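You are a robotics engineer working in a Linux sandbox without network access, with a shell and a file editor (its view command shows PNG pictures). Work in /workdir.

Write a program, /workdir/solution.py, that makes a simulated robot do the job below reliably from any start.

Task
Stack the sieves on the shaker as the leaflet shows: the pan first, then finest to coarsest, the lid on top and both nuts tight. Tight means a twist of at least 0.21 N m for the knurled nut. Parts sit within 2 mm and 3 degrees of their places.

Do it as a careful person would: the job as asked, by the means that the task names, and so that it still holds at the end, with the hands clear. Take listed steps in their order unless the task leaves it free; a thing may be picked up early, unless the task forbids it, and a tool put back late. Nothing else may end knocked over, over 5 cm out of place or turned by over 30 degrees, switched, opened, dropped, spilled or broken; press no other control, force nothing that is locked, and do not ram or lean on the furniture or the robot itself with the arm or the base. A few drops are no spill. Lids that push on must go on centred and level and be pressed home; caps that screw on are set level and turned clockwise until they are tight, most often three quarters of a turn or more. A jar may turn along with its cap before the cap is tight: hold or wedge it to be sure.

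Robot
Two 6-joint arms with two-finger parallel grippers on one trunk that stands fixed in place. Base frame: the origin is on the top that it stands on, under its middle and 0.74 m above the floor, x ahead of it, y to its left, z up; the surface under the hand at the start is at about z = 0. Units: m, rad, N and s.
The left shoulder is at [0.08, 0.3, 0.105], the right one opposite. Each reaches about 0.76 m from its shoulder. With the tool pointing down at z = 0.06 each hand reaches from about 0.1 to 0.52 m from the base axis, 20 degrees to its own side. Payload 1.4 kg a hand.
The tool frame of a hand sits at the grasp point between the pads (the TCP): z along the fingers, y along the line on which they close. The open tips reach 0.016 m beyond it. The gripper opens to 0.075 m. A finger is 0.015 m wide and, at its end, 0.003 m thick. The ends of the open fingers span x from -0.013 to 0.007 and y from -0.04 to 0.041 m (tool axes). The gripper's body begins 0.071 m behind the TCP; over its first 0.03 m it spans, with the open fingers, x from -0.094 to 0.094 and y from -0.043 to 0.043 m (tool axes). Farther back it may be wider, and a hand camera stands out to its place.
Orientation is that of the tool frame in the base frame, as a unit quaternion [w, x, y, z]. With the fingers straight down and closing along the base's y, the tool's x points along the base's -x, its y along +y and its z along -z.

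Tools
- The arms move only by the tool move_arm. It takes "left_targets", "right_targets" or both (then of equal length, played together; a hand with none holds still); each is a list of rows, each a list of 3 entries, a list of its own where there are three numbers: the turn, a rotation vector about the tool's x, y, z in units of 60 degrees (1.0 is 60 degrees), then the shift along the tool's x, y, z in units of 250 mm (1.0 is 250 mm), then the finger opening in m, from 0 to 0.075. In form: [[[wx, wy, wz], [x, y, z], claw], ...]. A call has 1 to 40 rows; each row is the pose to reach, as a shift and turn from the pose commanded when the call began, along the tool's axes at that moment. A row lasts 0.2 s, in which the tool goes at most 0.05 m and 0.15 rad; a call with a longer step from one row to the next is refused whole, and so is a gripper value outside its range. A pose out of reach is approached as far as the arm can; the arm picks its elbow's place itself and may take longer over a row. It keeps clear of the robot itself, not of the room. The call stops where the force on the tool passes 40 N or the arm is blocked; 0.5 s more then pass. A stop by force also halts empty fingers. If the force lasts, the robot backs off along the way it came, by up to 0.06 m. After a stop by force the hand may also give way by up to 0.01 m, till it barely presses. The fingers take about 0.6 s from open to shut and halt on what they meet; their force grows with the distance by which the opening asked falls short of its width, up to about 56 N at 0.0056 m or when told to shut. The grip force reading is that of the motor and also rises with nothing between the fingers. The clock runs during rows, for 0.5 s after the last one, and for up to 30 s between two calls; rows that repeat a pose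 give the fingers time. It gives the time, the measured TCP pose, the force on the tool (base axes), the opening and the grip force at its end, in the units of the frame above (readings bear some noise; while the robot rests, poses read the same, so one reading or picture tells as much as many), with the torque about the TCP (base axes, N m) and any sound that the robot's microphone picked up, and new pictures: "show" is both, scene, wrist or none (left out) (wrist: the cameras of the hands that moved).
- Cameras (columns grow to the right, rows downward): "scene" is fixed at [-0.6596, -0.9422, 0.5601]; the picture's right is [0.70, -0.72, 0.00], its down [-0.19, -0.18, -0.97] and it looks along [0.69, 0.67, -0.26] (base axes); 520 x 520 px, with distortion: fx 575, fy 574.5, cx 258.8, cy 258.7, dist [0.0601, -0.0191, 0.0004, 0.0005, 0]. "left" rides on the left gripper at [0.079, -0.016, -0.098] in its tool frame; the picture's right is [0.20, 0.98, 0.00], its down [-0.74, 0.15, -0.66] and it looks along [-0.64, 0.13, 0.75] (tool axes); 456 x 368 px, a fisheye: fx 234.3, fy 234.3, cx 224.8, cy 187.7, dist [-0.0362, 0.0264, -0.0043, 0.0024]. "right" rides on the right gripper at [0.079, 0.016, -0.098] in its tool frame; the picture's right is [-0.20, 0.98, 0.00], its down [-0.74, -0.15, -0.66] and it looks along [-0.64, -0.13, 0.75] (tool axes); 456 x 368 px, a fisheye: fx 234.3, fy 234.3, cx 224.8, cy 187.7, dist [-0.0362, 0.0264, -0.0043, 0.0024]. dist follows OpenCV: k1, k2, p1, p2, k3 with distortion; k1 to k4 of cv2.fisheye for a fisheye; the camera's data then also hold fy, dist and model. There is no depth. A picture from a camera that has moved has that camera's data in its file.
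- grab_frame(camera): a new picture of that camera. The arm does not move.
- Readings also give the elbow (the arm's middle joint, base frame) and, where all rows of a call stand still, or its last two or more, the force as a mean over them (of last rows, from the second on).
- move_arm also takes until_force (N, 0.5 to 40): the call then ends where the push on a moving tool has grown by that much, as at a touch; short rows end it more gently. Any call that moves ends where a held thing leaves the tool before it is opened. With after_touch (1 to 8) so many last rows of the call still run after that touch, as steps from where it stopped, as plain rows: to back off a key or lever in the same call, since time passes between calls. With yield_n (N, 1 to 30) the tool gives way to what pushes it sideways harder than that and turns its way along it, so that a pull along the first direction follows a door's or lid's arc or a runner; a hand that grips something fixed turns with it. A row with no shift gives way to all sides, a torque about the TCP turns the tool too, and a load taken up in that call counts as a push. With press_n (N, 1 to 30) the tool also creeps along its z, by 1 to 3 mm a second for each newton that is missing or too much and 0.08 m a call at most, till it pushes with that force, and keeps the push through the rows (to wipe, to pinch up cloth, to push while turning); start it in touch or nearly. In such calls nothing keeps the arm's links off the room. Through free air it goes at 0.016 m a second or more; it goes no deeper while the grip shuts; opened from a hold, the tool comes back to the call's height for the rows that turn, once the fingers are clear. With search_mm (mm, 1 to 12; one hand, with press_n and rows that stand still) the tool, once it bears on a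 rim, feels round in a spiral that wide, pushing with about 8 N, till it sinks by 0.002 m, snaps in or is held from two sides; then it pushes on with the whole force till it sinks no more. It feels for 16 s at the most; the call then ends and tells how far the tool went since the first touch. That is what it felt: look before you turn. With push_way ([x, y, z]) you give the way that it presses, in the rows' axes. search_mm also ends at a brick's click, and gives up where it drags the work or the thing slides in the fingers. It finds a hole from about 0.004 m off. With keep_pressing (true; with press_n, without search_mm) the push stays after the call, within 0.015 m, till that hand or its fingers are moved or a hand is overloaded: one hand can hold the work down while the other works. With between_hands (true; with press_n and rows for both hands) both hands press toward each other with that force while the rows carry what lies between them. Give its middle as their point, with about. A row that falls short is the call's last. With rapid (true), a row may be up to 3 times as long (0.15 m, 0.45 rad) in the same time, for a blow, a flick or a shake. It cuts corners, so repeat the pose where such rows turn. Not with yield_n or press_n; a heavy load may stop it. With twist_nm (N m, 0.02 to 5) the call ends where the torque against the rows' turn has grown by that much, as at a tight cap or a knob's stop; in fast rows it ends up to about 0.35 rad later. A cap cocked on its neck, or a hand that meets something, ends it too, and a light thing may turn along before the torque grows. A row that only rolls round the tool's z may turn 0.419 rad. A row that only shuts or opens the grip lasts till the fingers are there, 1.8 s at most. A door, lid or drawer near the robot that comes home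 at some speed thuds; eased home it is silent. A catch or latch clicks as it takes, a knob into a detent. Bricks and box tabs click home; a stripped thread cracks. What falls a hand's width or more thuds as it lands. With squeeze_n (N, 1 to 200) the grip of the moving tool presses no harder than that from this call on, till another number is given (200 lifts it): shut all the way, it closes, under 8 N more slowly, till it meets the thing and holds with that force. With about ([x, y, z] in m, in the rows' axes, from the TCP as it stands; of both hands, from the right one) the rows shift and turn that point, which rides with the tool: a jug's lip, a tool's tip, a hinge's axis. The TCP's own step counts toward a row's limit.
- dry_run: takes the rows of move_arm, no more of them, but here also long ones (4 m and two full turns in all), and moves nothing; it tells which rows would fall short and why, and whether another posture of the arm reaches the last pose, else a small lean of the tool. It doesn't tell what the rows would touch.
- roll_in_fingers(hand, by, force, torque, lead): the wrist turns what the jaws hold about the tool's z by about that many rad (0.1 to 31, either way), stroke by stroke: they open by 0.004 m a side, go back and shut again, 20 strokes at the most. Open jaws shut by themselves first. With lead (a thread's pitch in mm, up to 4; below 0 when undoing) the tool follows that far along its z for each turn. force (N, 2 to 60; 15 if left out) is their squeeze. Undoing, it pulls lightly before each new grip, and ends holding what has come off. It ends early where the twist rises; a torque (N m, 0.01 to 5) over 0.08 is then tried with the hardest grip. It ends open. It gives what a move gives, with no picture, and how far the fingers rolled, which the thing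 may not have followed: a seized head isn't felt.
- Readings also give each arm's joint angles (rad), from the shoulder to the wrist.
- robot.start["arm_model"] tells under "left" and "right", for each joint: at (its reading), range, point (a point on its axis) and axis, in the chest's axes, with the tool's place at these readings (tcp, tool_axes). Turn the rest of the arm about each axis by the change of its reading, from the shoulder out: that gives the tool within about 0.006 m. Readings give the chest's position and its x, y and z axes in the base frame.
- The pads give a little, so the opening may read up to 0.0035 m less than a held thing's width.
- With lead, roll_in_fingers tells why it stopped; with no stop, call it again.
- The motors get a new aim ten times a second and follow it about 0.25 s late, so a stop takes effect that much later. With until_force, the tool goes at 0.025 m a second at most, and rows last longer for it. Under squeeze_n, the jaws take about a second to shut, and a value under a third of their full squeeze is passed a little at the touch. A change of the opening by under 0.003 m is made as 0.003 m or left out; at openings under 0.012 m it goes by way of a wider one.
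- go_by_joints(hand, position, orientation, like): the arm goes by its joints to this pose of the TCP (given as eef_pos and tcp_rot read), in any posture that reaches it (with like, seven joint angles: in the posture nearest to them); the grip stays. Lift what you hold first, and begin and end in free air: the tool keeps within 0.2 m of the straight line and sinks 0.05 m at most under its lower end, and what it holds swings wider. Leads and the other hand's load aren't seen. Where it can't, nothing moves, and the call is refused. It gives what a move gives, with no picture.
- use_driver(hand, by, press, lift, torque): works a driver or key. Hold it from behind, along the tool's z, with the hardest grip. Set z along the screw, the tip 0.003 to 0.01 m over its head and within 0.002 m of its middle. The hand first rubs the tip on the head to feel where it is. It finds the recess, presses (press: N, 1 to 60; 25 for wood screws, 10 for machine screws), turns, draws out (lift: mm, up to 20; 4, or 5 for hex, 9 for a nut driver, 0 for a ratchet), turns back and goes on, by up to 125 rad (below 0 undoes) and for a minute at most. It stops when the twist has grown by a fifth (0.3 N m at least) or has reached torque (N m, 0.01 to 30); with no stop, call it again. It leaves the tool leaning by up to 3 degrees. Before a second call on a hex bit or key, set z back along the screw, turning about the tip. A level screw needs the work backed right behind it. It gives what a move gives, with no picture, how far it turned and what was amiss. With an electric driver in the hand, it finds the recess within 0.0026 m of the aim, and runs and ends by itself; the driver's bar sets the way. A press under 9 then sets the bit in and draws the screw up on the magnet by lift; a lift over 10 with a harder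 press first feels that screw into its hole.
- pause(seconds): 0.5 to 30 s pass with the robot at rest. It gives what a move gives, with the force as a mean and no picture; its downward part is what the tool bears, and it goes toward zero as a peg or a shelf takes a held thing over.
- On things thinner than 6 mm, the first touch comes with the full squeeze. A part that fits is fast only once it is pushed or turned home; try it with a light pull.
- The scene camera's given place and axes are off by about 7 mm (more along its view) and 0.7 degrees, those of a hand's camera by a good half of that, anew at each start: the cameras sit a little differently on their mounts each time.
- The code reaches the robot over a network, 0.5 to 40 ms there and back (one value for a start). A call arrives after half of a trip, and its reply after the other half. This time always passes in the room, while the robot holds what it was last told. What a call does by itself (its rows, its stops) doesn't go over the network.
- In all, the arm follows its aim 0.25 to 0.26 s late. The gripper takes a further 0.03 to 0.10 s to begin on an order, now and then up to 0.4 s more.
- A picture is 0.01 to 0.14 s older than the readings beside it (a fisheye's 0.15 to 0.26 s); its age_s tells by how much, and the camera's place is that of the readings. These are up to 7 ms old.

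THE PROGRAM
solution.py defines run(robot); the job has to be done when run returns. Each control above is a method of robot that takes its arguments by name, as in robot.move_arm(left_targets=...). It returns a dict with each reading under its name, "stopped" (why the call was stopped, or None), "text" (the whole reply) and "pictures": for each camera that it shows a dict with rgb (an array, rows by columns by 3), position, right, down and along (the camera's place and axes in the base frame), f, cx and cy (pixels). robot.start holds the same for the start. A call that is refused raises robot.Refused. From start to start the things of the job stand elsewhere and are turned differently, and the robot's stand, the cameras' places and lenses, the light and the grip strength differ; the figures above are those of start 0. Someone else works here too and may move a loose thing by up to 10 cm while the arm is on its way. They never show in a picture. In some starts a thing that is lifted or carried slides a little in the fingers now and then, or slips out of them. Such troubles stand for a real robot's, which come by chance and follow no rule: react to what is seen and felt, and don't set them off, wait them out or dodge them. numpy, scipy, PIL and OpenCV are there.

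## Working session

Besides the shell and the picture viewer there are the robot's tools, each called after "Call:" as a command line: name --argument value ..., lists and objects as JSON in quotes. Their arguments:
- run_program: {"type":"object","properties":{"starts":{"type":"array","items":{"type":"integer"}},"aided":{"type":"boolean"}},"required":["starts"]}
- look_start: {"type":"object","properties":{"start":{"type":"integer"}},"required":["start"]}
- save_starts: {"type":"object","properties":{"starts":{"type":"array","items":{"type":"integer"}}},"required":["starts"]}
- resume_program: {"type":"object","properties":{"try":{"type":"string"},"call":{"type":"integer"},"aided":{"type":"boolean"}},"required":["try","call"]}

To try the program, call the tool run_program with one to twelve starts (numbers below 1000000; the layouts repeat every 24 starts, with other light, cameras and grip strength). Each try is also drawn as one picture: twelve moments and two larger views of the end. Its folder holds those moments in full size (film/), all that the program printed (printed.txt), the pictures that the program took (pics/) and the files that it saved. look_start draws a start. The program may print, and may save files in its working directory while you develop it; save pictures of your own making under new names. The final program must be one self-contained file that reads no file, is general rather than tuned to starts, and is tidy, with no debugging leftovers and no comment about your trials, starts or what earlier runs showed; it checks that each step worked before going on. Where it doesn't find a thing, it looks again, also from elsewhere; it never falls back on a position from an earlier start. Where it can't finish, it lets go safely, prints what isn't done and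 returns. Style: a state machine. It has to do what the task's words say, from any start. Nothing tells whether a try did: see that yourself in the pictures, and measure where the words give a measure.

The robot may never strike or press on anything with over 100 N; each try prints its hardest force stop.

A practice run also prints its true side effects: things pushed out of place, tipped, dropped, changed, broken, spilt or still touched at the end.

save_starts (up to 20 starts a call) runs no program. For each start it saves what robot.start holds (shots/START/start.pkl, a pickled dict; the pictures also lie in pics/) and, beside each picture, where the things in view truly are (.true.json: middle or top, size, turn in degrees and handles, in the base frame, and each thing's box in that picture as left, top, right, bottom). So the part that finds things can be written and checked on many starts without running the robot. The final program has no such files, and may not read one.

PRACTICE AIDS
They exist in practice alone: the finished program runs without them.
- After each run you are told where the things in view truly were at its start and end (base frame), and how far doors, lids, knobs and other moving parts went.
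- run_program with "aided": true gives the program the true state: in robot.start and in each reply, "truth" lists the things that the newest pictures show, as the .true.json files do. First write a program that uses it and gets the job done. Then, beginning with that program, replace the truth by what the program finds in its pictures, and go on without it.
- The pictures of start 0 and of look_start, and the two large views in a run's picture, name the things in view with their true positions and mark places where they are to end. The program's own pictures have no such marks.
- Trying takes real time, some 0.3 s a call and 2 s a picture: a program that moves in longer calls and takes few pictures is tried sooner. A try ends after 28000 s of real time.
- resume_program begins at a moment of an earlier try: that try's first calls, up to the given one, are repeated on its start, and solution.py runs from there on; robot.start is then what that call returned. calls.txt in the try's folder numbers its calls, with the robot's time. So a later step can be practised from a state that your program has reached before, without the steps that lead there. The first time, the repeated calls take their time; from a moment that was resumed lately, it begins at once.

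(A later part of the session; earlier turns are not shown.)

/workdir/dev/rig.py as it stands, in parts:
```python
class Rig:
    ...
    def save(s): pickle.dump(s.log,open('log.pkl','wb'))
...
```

Call:
run_program --starts '[72,73,74,75,76,77,78,79,80,81,82,83]'

```text
start 72: the program ran to its end; ended at 1161 s after 448 calls; force stops 0; side effects: none; picture: runs/034_start72/film.png
truly, at the start (base frame, m): sieve pan middle [0.405, -0.407, 0.017], turned 177.0 degrees; blue sieve middle [0.236, 0.183, 0.017], turned -61.0 degrees; green sieve middle [0.299, -0.246, 0.017], turned -84.0 degrees; yellow sieve middle [0.392, 0.381, 0.017], turned -91.0 degrees; red sieve middle [0.248, 0.393, 0.017], turned -2.0 degrees; black sieve middle [0.432, 0.231, 0.017], turned -131.0 degrees; clamp lid middle [0.486, -0.186, 0.019], turned 100.0 degrees; knurled nut middle [0.3, -0.147, 0.008], turned -75.0 degrees; knurled nut middle [0.25, 0.032, 0.008], turned -48.0 degrees; leaflet middle [0.67, 0.312, 0.133], turned -90.0 degrees
truly, at the end (base frame, m): green sieve middle [0.368, 0.011, 0.116], turned 14.0 degrees; yellow sieve middle [0.368, 0.01, 0.142], turned -179.0 degrees; red sieve middle [0.368, 0.01, 0.168], turned -135.0 degrees; black sieve middle [0.367, 0.01, 0.194], turned -130.0 degrees; clamp lid middle [0.367, 0.01, 0.224], turned 90.0 degrees; knurled nut middle [0.368, 0.08, 0.234], turned 150.0 degrees; knurled nut middle [0.368, -0.06, 0.235], turned 26.0 degrees
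The pan is in its place.
The blue sieve is in its place.
The green sieve is in its place.
The yellow sieve is in its place.
The red sieve is in its place.
The black sieve is in its place.
The lid is in its place.
The first nut is in its place.
The second nut is in its place.
The sieves are stacked, and the lid is clamped.

start 73: the program ran to its end; ended at 1341 s after 515 calls; force stops 0; side effects: none; picture: runs/034_start73/film.png
truly, at the start (base frame, m): sieve pan middle [0.277, -0.16, 0.017], turned 97.0 degrees; blue sieve middle [0.207, 0.26, 0.017], turned -32.0 degrees; green sieve middle [0.122, 0.091, 0.017], turned 18.0 degrees; yellow sieve middle [0.392, 0.524, 0.017], turned 145.0 degrees; red sieve middle [0.177, 0.436, 0.017], turned -62.0 degrees; black sieve middle [0.378, 0.327, 0.017], turned -45.0 degrees; clamp lid middle [0.5, -0.142, 0.019], turned -25.0 degrees; knurled nut middle [0.194, -0.037, 0.008], turned -60.0 degrees; knurled nut middle [0.333, -0.051, 0.008], turned -33.0 degrees; leaflet middle [0.67, 0.419, 0.133], turned -91.0 degrees
truly, at the end (base frame, m): sieve pan middle [0.368, 0.11, 0.064], turned 152.0 degrees; blue sieve middle [0.369, 0.109, 0.09], turned -109.0 degrees; green sieve middle [0.368, 0.11, 0.116], turned -80.0 degrees; yellow sieve middle [0.368, 0.11, 0.142], turned 66.0 degrees; red sieve middle [0.368, 0.11, 0.168], turned 145.0 degrees; black sieve middle [0.367, 0.11, 0.194], turned -44.0 degrees; clamp lid middle [0.367, 0.11, 0.224], turned -90.0 degrees; knurled nut middle [0.368, 0.18, 0.234], turned -121.0 degrees; knurled nut middle [0.368, 0.04, 0.234], turned -64.0 degrees
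The pan is in its place.
The blue sieve is in its place.
Setback in lift: stopped in row 6 (right hand): the held thing left the tool; the commanded pose is now the measured one.
The green sieve is in its place.
The yellow sieve is in its place.
The red sieve is in its place.
The black sieve is in its place.
The lid is in its place.
The first nut is in its place.
Setback in take: the fingers missed the second nut.
The second nut is in its place.
The sieves are stacked, and the lid is clamped.

start 74: the program ran to its end; ended at 1235 s after 473 calls; force stops 0; side effects: none; picture: runs/034_start74/film.png
truly, at the start (base frame, m): sieve pan middle [0.283, -0.223, 0.017], turned 88.0 degrees; blue sieve middle [0.247, 0.308, 0.017], turned 36.0 degrees; green sieve middle [0.175, -0.077, 0.017], turned -99.0 degrees; yellow sieve middle [0.424, 0.52, 0.017], turned -48.0 degrees; red sieve middle [0.176, 0.475, 0.017], turned 98.0 degrees; black sieve middle [0.445, 0.3, 0.017], turned 102.0 degrees; clamp lid middle [0.451, -0.062, 0.019], turned -160.0 degrees; knurled nut middle [0.104, 0.073, 0.008], turned 116.0 degrees; knurled nut middle [0.493, 0.134, 0.008], turned 170.0 degrees; leaflet middle [0.624, 0.459, 0.133], turned -90.0 degrees
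truly, at the end (base frame, m): sieve pan middle [0.318, 0.11, 0.064], turned 71.0 degrees; blue sieve middle [0.318, 0.11, 0.09], turned -47.0 degrees; green sieve middle [0.318, 0.11, 0.116], turned -64.0 degrees; yellow sieve middle [0.318, 0.111, 0.142], turned -153.0 degrees; red sieve middle [0.318, 0.11, 0.168], turned -64.0 degrees; black sieve middle [0.318, 0.11, 0.194], turned 104.0 degrees; clamp lid middle [0.317, 0.11, 0.224], turned -90.0 degrees; knurled nut middle [0.318, 0.18, 0.234], turned 102.0 degrees; knurled nut middle [0.318, 0.04, 0.235], turned -140.0 degrees; leaflet middle [0.624, 0.459, 0.133], turned -90.0 degrees
The pan is in its place.
The blue sieve is in its place.
The green sieve is in its place.
The yellow sieve is in its place.
The red sieve is in its place.
The black sieve is in its place.
The lid is in its place.
The first nut is in its place.
The second nut is in its place.
The sieves are stacked, and the lid is clamped.

start 75: the program ran to its end; ended at 1265 s after 494 calls; force stops 0; side effects: none; picture: runs/034_start75/film.png
truly, at the start (base frame, m): sieve pan middle [0.131, -0.126, 0.017], turned 30.0 degrees; blue sieve middle [0.243, 0.364, 0.017], turned -145.0 degrees; green sieve middle [0.32, 0.015, 0.017], turned -111.0 degrees; yellow sieve middle [0.43, 0.599, 0.017], turned -171.0 degrees; red sieve middle [0.183, 0.603, 0.017], turned 127.0 degrees; black sieve middle [0.434, 0.449, 0.017], turned 90.0 degrees; clamp lid middle [0.512, -0.049, 0.019], turned -168.0 degrees; knurled nut middle [0.181, 0.128, 0.008], turned 104.0 degrees; knurled nut middle [0.121, 0.03, 0.008], turned 151.0 degrees; leaflet middle [0.664, 0.585, 0.133], turned -91.0 degrees
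truly, at the end (base frame, m): sieve pan middle [0.368, 0.21, 0.064], turned 107.0 degrees; blue sieve middle [0.369, 0.21, 0.09], turned -75.0 degrees; green sieve middle [0.369, 0.21, 0.116], turned -111.0 degrees; yellow sieve middle [0.368, 0.21, 0.142], turned 145.0 degrees; red sieve middle [0.368, 0.21, 0.168], turned -37.0 degrees; black sieve middle [0.368, 0.21, 0.194], turned 41.0 degrees; clamp lid middle [0.367, 0.21, 0.224], turned -90.0 degrees; knurled nut middle [0.368, 0.14, 0.235], turned 88.0 degrees; knurled nut middle [0.368, 0.28, 0.234], turned -30.0 degrees
The pan is in its place.
The blue sieve is in its place.
The green sieve is in its place.
The yellow sieve is in its place.
The red sieve is in its place.
The black sieve is in its place.
The lid is in its place.
The first nut is in its place.
Setback in take: the fingers missed the second nut.
The second nut is in its place.
The sieves are stacked, and the lid is clamped.

start 76: the program ran to its end; ended at 1421 s after 553 calls; force stops 0; side effects: none; picture: runs/034_start76/film.png
truly, at the start (base frame, m): sieve pan middle [0.168, -0.097, 0.017], turned 109.0 degrees; blue sieve middle [0.309, 0.394, 0.017], turned -56.0 degrees; green sieve middle [0.149, 0.13, 0.017], turned 102.0 degrees; yellow sieve middle [0.478, 0.401, 0.017], turned 99.0 degrees; red sieve middle [0.191, 0.568, 0.017], turned -112.0 degrees; black sieve middle [0.538, 0.22, 0.017], turned -121.0 degrees; clamp lid middle [0.422, -0.118, 0.019], turned 180.0 degrees; knurled nut middle [0.156, 0.253, 0.008], turned 82.0 degrees; knurled nut middle [0.298, 0.499, 0.008], turned 179.0 degrees; leaflet middle [0.667, 0.54, 0.133], turned -90.0 degrees
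truly, at the end (base frame, m): sieve pan middle [0.368, 0.21, 0.064], turned 160.0 degrees; blue sieve middle [0.368, 0.21, 0.09], turned -13.0 degrees; green sieve middle [0.368, 0.21, 0.116], turned -103.0 degrees; yellow sieve middle [0.368, 0.209, 0.142], turned 65.0 degrees; red sieve middle [0.368, 0.21, 0.168], turned 85.0 degrees; black sieve middle [0.368, 0.21, 0.194], turned -93.0 degrees; clamp lid middle [0.368, 0.21, 0.224], turned -90.0 degrees; knurled nut middle [0.368, 0.14, 0.234], turned -112.0 degrees; knurled nut middle [0.368, 0.28, 0.235], turned -136.0 degrees
The pan is in its place.
The blue sieve is in its place.
The green sieve is in its place.
The yellow sieve is in its place.
The red sieve is in its place.
Setback in lift: stopped in row 7 (left hand): the held thing left the tool; the commanded pose is now the measured one.
The black sieve is in its place.
The lid is in its place.
The first nut is in its place.
Setback in carry: stopped in row 12 (right hand): the held thing left the tool; the commanded pose is now the measured one.
Setback in carry: stopped in row 17 (left hand): the held thing left the tool; the commanded pose is now the measured one.
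The second nut is in its place.
The sieves are stacked, and the lid is clamped.

start 77: the program ran to its end; ended at 1291 s after 484 calls; force stops 0; side effects: none; picture: runs/034_start77/film.png
truly, at the start (base frame, m): sieve pan middle [0.247, -0.349, 0.017], turned -81.0 degrees; blue sieve middle [0.191, 0.138, 0.017], turned 35.0 degrees; green sieve middle [0.188, -0.073, 0.017], turned -102.0 degrees; yellow sieve middle [0.524, 0.025, 0.017], turned 153.0 degrees; red sieve middle [0.29, 0.336, 0.017], turned -96.0 degrees; black sieve middle [0.463, 0.182, 0.017], turned 116.0 degrees; clamp lid middle [0.513, -0.294, 0.019], turned -98.0 degrees; knurled nut middle [0.442, 0.349, 0.008], turned 159.0 degrees; knurled nut middle [0.329, -0.17, 0.008], turned -142.0 degrees; leaflet middle [0.658, 0.359, 0.133], turned -89.0 degrees
truly, at the end (base frame, m): sieve pan middle [0.368, 0.01, 0.064], turned 34.0 degrees; blue sieve middle [0.368, 0.01, 0.09], turned -27.0 degrees; green sieve middle [0.369, 0.009, 0.116], turned -70.0 degrees; yellow sieve middle [0.369, 0.01, 0.142], turned 147.0 degrees; red sieve middle [0.368, 0.01, 0.168], turned 145.0 degrees; black sieve middle [0.368, 0.01, 0.194], turned 137.0 degrees; clamp lid middle [0.368, 0.01, 0.224], turned -90.0 degrees; knurled nut middle [0.368, 0.08, 0.234], turned 171.0 degrees; knurled nut middle [0.368, -0.06, 0.234], turned 106.0 degrees
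The pan is in its place.
The blue sieve is in its place.
The green sieve is in its place.
Setback in carry: stopped in row 6 (left hand): the held thing left the tool; the commanded pose is now the measured one.
The yellow sieve is in its place.
The red sieve is in its place.
The black sieve is in its place.
The lid is in its place.
The second nut is in its place.
The first nut is in its place.
The sieves are stacked, and the lid is clamped.

start 78: the program ran to its end; ended at 1200 s after 456 calls; force stops 0; side effects: none; picture: runs/034_start78/film.png
truly, at the start (base frame, m): sieve pan middle [0.35, -0.613, 0.017], turned 113.0 degrees; blue sieve middle [0.118, -0.141, 0.017], turned 154.0 degrees; green sieve middle [0.211, -0.367, 0.017], turned 115.0 degrees; yellow sieve middle [0.442, 0.189, 0.017], turned 156.0 degrees; red sieve middle [0.256, 0.18, 0.017], turned -164.0 degrees; black sieve middle [0.422, 0.028, 0.017], turned -173.0 degrees; clamp lid middle [0.539, -0.434, 0.019], turned 175.0 degrees; knurled nut middle [0.42, -0.36, 0.008], turned 74.0 degrees; knurled nut middle [0.192, 0.046, 0.008], turned -147.0 degrees; leaflet middle [0.669, 0.153, 0.133], turned -90.0 degrees
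truly, at the end (base frame, m): sieve pan middle [0.368, -0.19, 0.064], turned 142.0 degrees; blue sieve middle [0.368, -0.19, 0.09], turned -120.0 degrees; green sieve middle [0.368, -0.19, 0.116], turned -127.0 degrees; yellow sieve middle [0.368, -0.189, 0.142], turned 157.0 degrees; red sieve middle [0.368, -0.19, 0.168], turned 140.0 degrees; black sieve middle [0.368, -0.19, 0.194], turned -171.0 degrees; clamp lid middle [0.368, -0.19, 0.224], turned -90.0 degrees; knurled nut middle [0.368, -0.12, 0.234], turned 84.0 degrees; knurled nut middle [0.368, -0.26, 0.234], turned -11.0 degrees
The pan is in its place.
The blue sieve is in its place.
The green sieve is in its place.
The yellow sieve is in its place.
The red sieve is in its place.
The black sieve is in its place.
The lid is in its place.
The first nut is in its place.
The second nut is in its place.
The sieves are stacked, and the lid is clamped.

start 79: the program ran to its end; ended at 1345 s after 535 calls; force stops 0; side effects: none; picture: runs/034_start79/film.png
truly, at the start (base frame, m): sieve pan middle [0.427, -0.334, 0.017], turned -98.0 degrees; blue sieve middle [0.219, 0.27, 0.017], turned -80.0 degrees; green sieve middle [0.139, -0.029, 0.017], turned -93.0 degrees; yellow sieve middle [0.455, 0.449, 0.017], turned 77.0 degrees; red sieve middle [0.22, 0.477, 0.017], turned -149.0 degrees; black sieve middle [0.459, 0.26, 0.017], turned -78.0 degrees; clamp lid middle [0.566, -0.13, 0.019], turned 77.0 degrees; knurled nut middle [0.226, 0.129, 0.008], turned 54.0 degrees; knurled nut middle [0.247, -0.021, 0.008], turned -130.0 degrees; leaflet middle [0.667, 0.44, 0.133], turned -90.0 degrees
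truly, at the end (base frame, m): sieve pan middle [0.368, 0.11, 0.064], turned -95.0 degrees; blue sieve middle [0.368, 0.11, 0.09], turned 175.0 degrees; green sieve middle [0.368, 0.11, 0.116], turned -164.0 degrees; yellow sieve middle [0.368, 0.11, 0.142], turned -7.0 degrees; red sieve middle [0.368, 0.11, 0.168], turned 53.0 degrees; black sieve middle [0.368, 0.11, 0.194], turned -59.0 degrees; clamp lid middle [0.367, 0.11, 0.224], turned 90.0 degrees; knurled nut middle [0.368, 0.04, 0.235], turned 32.0 degrees; knurled nut middle [0.368, 0.18, 0.234], turned 62.0 degrees
The pan is in its place.
The blue sieve is in its place.
The green sieve is in its place.
The yellow sieve is in its place.
The red sieve is in its place.
The black sieve is in its place.
The lid is in its place.
The first nut is in its place.
Setback in carry: stopped in row 6 (left hand): the held thing left the tool; the commanded pose is now the measured one.
Setback in carry: stopped in row 6 (left hand): the held thing left the tool; the commanded pose is now the measured one.
Setback in lift: stopped in row 8 (left hand): the held thing left the tool; the commanded pose is now the measured one.
The second nut is in its place.
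The sieves are stacked, and the lid is clamped.

start 80: the program ran to its end; ended at 1168 s after 448 calls; force stops 0; side effects: none; picture: runs/034_start80/film.png
truly, at the start (base frame, m): sieve pan middle [0.249, -0.261, 0.017], turned 8.0 degrees; blue sieve middle [0.288, 0.274, 0.017], turned -107.0 degrees; green sieve middle [0.216, -0.116, 0.017], turned 120.0 degrees; yellow sieve middle [0.418, 0.47, 0.017], turned -82.0 degrees; red sieve middle [0.162, 0.431, 0.017], turned 91.0 degrees; black sieve middle [0.444, 0.253, 0.017], turned -65.0 degrees; clamp lid middle [0.519, -0.168, 0.019], turned -123.0 degrees; knurled nut middle [0.185, 0.2, 0.008], turned 95.0 degrees; knurled nut middle [0.173, 0.007, 0.008], turned 15.0 degrees; leaflet middle [0.65, 0.434, 0.133], turned -91.0 degrees
truly, at the end (base frame, m): sieve pan middle [0.368, 0.06, 0.064], turned 87.0 degrees; blue sieve middle [0.369, 0.06, 0.09], turned -179.0 degrees; green sieve middle [0.368, 0.06, 0.116], turned 139.0 degrees; yellow sieve middle [0.368, 0.06, 0.142], turned -174.0 degrees; red sieve middle [0.368, 0.06, 0.168], turned -72.0 degrees; black sieve middle [0.368, 0.06, 0.194], turned -64.0 degrees; clamp lid middle [0.368, 0.061, 0.224], turned -90.0 degrees
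The pan is in its place.
The blue sieve is in its place.
The green sieve is in its place.
The yellow sieve is in its place.
The red sieve is in its place.
The black sieve is in its place.
The lid is in its place.
The second nut is in its place.
The first nut is in its place.
The sieves are stacked, and the lid is clamped.

start 81: the program ran to its end; ended at 1494 s after 565 calls; force stops 0; side effects: none; picture: runs/034_start81/film.png
truly, at the start (base frame, m): sieve pan middle [0.233, -0.352, 0.017], turned -55.0 degrees; blue sieve middle [0.227, 0.141, 0.017], turned 74.0 degrees; green sieve middle [0.21, -0.158, 0.017], turned -156.0 degrees; yellow sieve middle [0.443, 0.442, 0.017], turned -29.0 degrees; red sieve middle [0.246, 0.336, 0.017], turned 92.0 degrees; black sieve middle [0.447, 0.204, 0.017], turned -103.0 degrees; clamp lid middle [0.512, -0.18, 0.019], turned 74.0 degrees; knurled nut middle [0.222, 0.017, 0.008], turned 118.0 degrees; knurled nut middle [0.121, 0.214, 0.008], turned -66.0 degrees; leaflet middle [0.662, 0.34, 0.133], turned -92.0 degrees
truly, at the end (base frame, m): sieve pan middle [0.368, 0.01, 0.064], turned 97.0 degrees; blue sieve middle [0.368, 0.01, 0.09], turned -2.0 degrees; green sieve middle [0.368, 0.01, 0.116], turned -141.0 degrees; yellow sieve middle [0.368, 0.01, 0.142], turned -136.0 degrees; red sieve middle [0.368, 0.01, 0.168], turned -36.0 degrees; black sieve middle [0.368, 0.01, 0.194], turned -105.0 degrees; clamp lid middle [0.368, 0.011, 0.224], turned 90.0 degrees; knurled nut middle [0.368, -0.06, 0.235], turned 128.0 degrees; knurled nut middle [0.368, 0.08, 0.234], turned 142.0 degrees
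The pan is in its place.
The blue sieve is in its place.
The green sieve is in its place.
The yellow sieve is in its place.
The red sieve is in its place.
The black sieve is in its place.
Setback in lift: stopped in row 7 (right hand): the held thing left the tool; the commanded pose is now the measured one.
The lid is in its place.
The first nut is in its place.
Setback in set_down: stopped in row 8 (left hand): the held thing left the tool; the commanded pose is now the measured one.
The second nut is in its place.
The sieves are stacked, and the lid is clamped.

start 82: the program ran to its end; ended at 1226 s after 469 calls; force stops 0; side effects: none; picture: runs/034_start82/film.png
truly, at the start (base frame, m): sieve pan middle [0.393, -0.405, 0.017], turned -92.0 degrees; blue sieve middle [0.174, -0.027, 0.017], turned 35.0 degrees; green sieve middle [0.225, -0.222, 0.017], turned 121.0 degrees; yellow sieve middle [0.461, 0.296, 0.017], turned -138.0 degrees; red sieve middle [0.253, 0.309, 0.017], turned 136.0 degrees; black sieve middle [0.477, 0.134, 0.017], turned 11.0 degrees; clamp lid middle [0.562, -0.257, 0.019], turned -71.0 degrees; knurled nut middle [0.372, -0.199, 0.008], turned 18.0 degrees; knurled nut middle [0.197, 0.128, 0.008], turned 48.0 degrees; leaflet middle [0.674, 0.32, 0.133], turned -90.0 degrees
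truly, at the end (base frame, m): sieve pan middle [0.368, -0.04, 0.064], turned -67.0 degrees; blue sieve middle [0.368, -0.04, 0.09], turned 83.0 degrees; green sieve middle [0.368, -0.04, 0.116], turned -143.0 degrees; yellow sieve middle [0.368, -0.041, 0.142], turned 143.0 degrees; red sieve middle [0.368, -0.04, 0.168], turned 23.0 degrees; black sieve middle [0.368, -0.04, 0.194], turned 13.0 degrees; clamp lid middle [0.368, -0.04, 0.224], turned -90.0 degrees; knurled nut middle [0.368, -0.11, 0.234], turned 30.0 degrees
The pan is in its place.
The blue sieve is in its place.
The green sieve is in its place.
Setback in lift: stopped in row 7 (left hand): the held thing left the tool; the commanded pose is now the measured one.
The yellow sieve is in its place.
The red sieve is in its place.
The black sieve is in its place.
The lid is in its place.
The first nut is in its place.
The second nut is in its place.
The sieves are stacked, and the lid is clamped.

start 83: the program ran to its end; ended at 1198 s after 468 calls; force stops 0; side effects: none; picture: runs/034_start83/film.png
truly, at the start (base frame, m): sieve pan middle [0.354, -0.323, 0.017], turned -125.0 degrees; blue sieve middle [0.195, 0.278, 0.017], turned -19.0 degrees; green sieve middle [0.275, -0.075, 0.017], turned -152.0 degrees; yellow sieve middle [0.439, 0.522, 0.017], turned -161.0 degrees; red sieve middle [0.149, 0.45, 0.017], turned -132.0 degrees; black sieve middle [0.432, 0.346, 0.017], turned -12.0 degrees; clamp lid middle [0.545, -0.107, 0.019], turned -51.0 degrees; knurled nut middle [0.238, 0.094, 0.008], turned -92.0 degrees; leaflet middle [0.648, 0.351, 0.133], turned -89.0 degrees
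truly, at the end (base frame, m): sieve pan middle [0.368, 0.11, 0.064], turned -115.0 degrees; blue sieve middle [0.369, 0.11, 0.09], turned -133.0 degrees; green sieve middle [0.369, 0.11, 0.116], turned -154.0 degrees; yellow sieve middle [0.369, 0.11, 0.142], turned 125.0 degrees; red sieve middle [0.368, 0.11, 0.168], turned 71.0 degrees; black sieve middle [0.368, 0.11, 0.194], turned -63.0 degrees; clamp lid middle [0.368, 0.11, 0.224], turned -90.0 degrees; knurled nut middle [0.368, 0.18, 0.235], turned -80.0 degrees
The pan is in its place.
The blue sieve is in its place.
The green sieve is in its place.
The yellow sieve is in its place.
The red sieve is in its place.
The black sieve is in its place.
The lid is in its place.
The first nut is in its place.
The second nut is in its place.
The sieves are stacked, and the lid is clamped.
```

View /workdir/runs/034_start80/film.png

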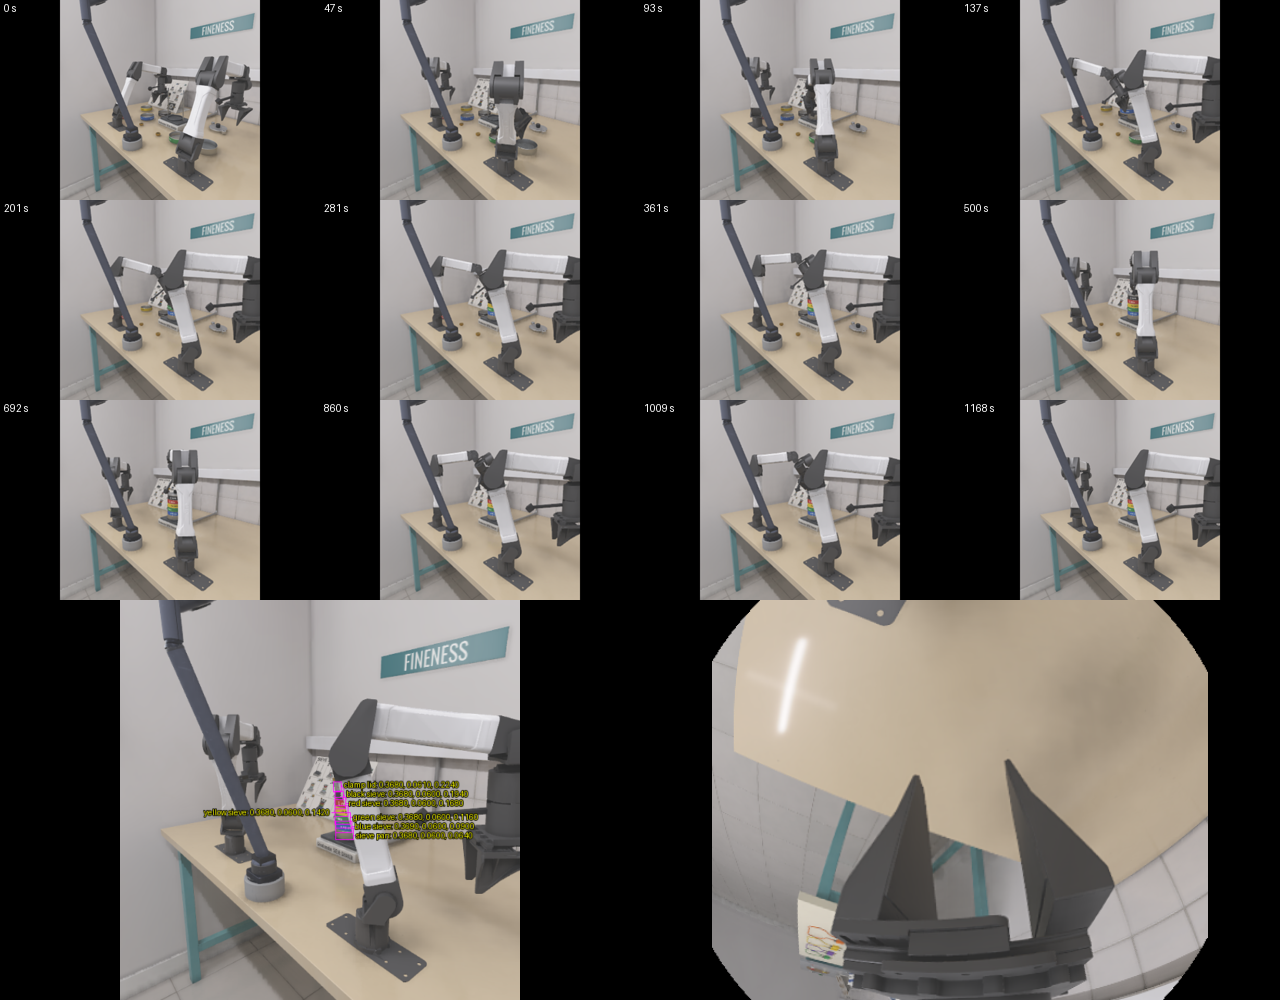

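```bash
cd /workdir; ls runs/034_start80 runs/034_start80/film; ls runs/034_start80/pics | tail -8; tail -30 runs/034_start80/calls.txt | cut -c1-220
```

```text
runs/034_start80:
calls.txt
film
film.png
pics
printed.txt
solution.py

runs/034_start80/film:
00_0s.png
01_47s.png
02_93s.png
03_137s.png
04_201s.png
05_281s.png
06_361s.png
07_500s.png
08_692s.png
09_860s.png
10_1009s.png
11_1168s.png
491_left.json
491_left.png
500_left.json
500_left.png
501_left.json
501_left.png
503_left.json
503_left.png
419 1098.4 s move_arm
420 1101.9 s move_arm
421 1105.5 s move_arm
422 1109.0 s move_arm
423 1112.6 s move_arm
424 1118.5 s move_arm
425 1122.1 s move_arm
426 1124.3 s move_arm
427 1126.2 s move_arm
428 1127.0 s go_by_joints
429 1128.9 s move_arm
430 1129.0 s grab_frame
431 1135.0 s move_arm
432 1135.0 s grab_frame
433 1139.6 s move_arm
434 1144.1 s move_arm
435 1148.7 s move_arm
436 1148.7 s grab_frame
437 1153.8 s move_arm
438 1155.2 s move_arm
439 1156.8 s move_arm
440 1157.5 s go_by_joints
441 1159.0 s move_arm
442 1160.5 s move_arm
443 1161.3 s go_by_joints
444 1163.2 s move_arm
445 1163.2 s grab_frame
446 1163.6 s grab_frame
447 1168.3 s move_arm
448 1168.3 s grab_frame
```

```bash
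cd /workdir; cat > dev/endpics.py <<'EOF'
import sys, glob, os
from PIL import Image, ImageDraw
runs = sys.argv[2:]
n = int(sys.argv[1])
rows=[]
for r in runs:
    fs = sorted(glob.glob(f'runs/{r}/pics/*.png'), key=lambda f:int(os.path.basename(f).split('_')[0]))[-n:]
    rows.append([(f, Image.open(f).convert('RGB')) for f in fs])
W,H=456,368
im=Image.new('RGB',(W*n,H*len(rows)))
d=ImageDraw.Draw(im)
for i,row in enumerate(rows):
    for j,(f,p) in enumerate(row):
        im.paste(p.resize((W,H)),(j*W,i*H)); d.text((j*W+3,i*H+3),f[5:],fill=(255,0,0))
im.save('view/a.png')
EOF
python dev/endpics.py 4 034_start80 034_start82 034_start83; ls runs/034_start80/pics | sort -n | tail -12; grep -n "def check_all\|def inspect\|def final\|def wind_up\|def tighten\|def run_down" solution.py
```

```text
485_right.json
485_right.png
487_right.json
487_right.png
491_left.json
491_left.png
500_left.json
500_left.png
501_left.json
501_left.png
503_left.json
503_left.png
2074:    def inspect(self):
2147:    def run_down(self):
2161:    def tighten(self):
```

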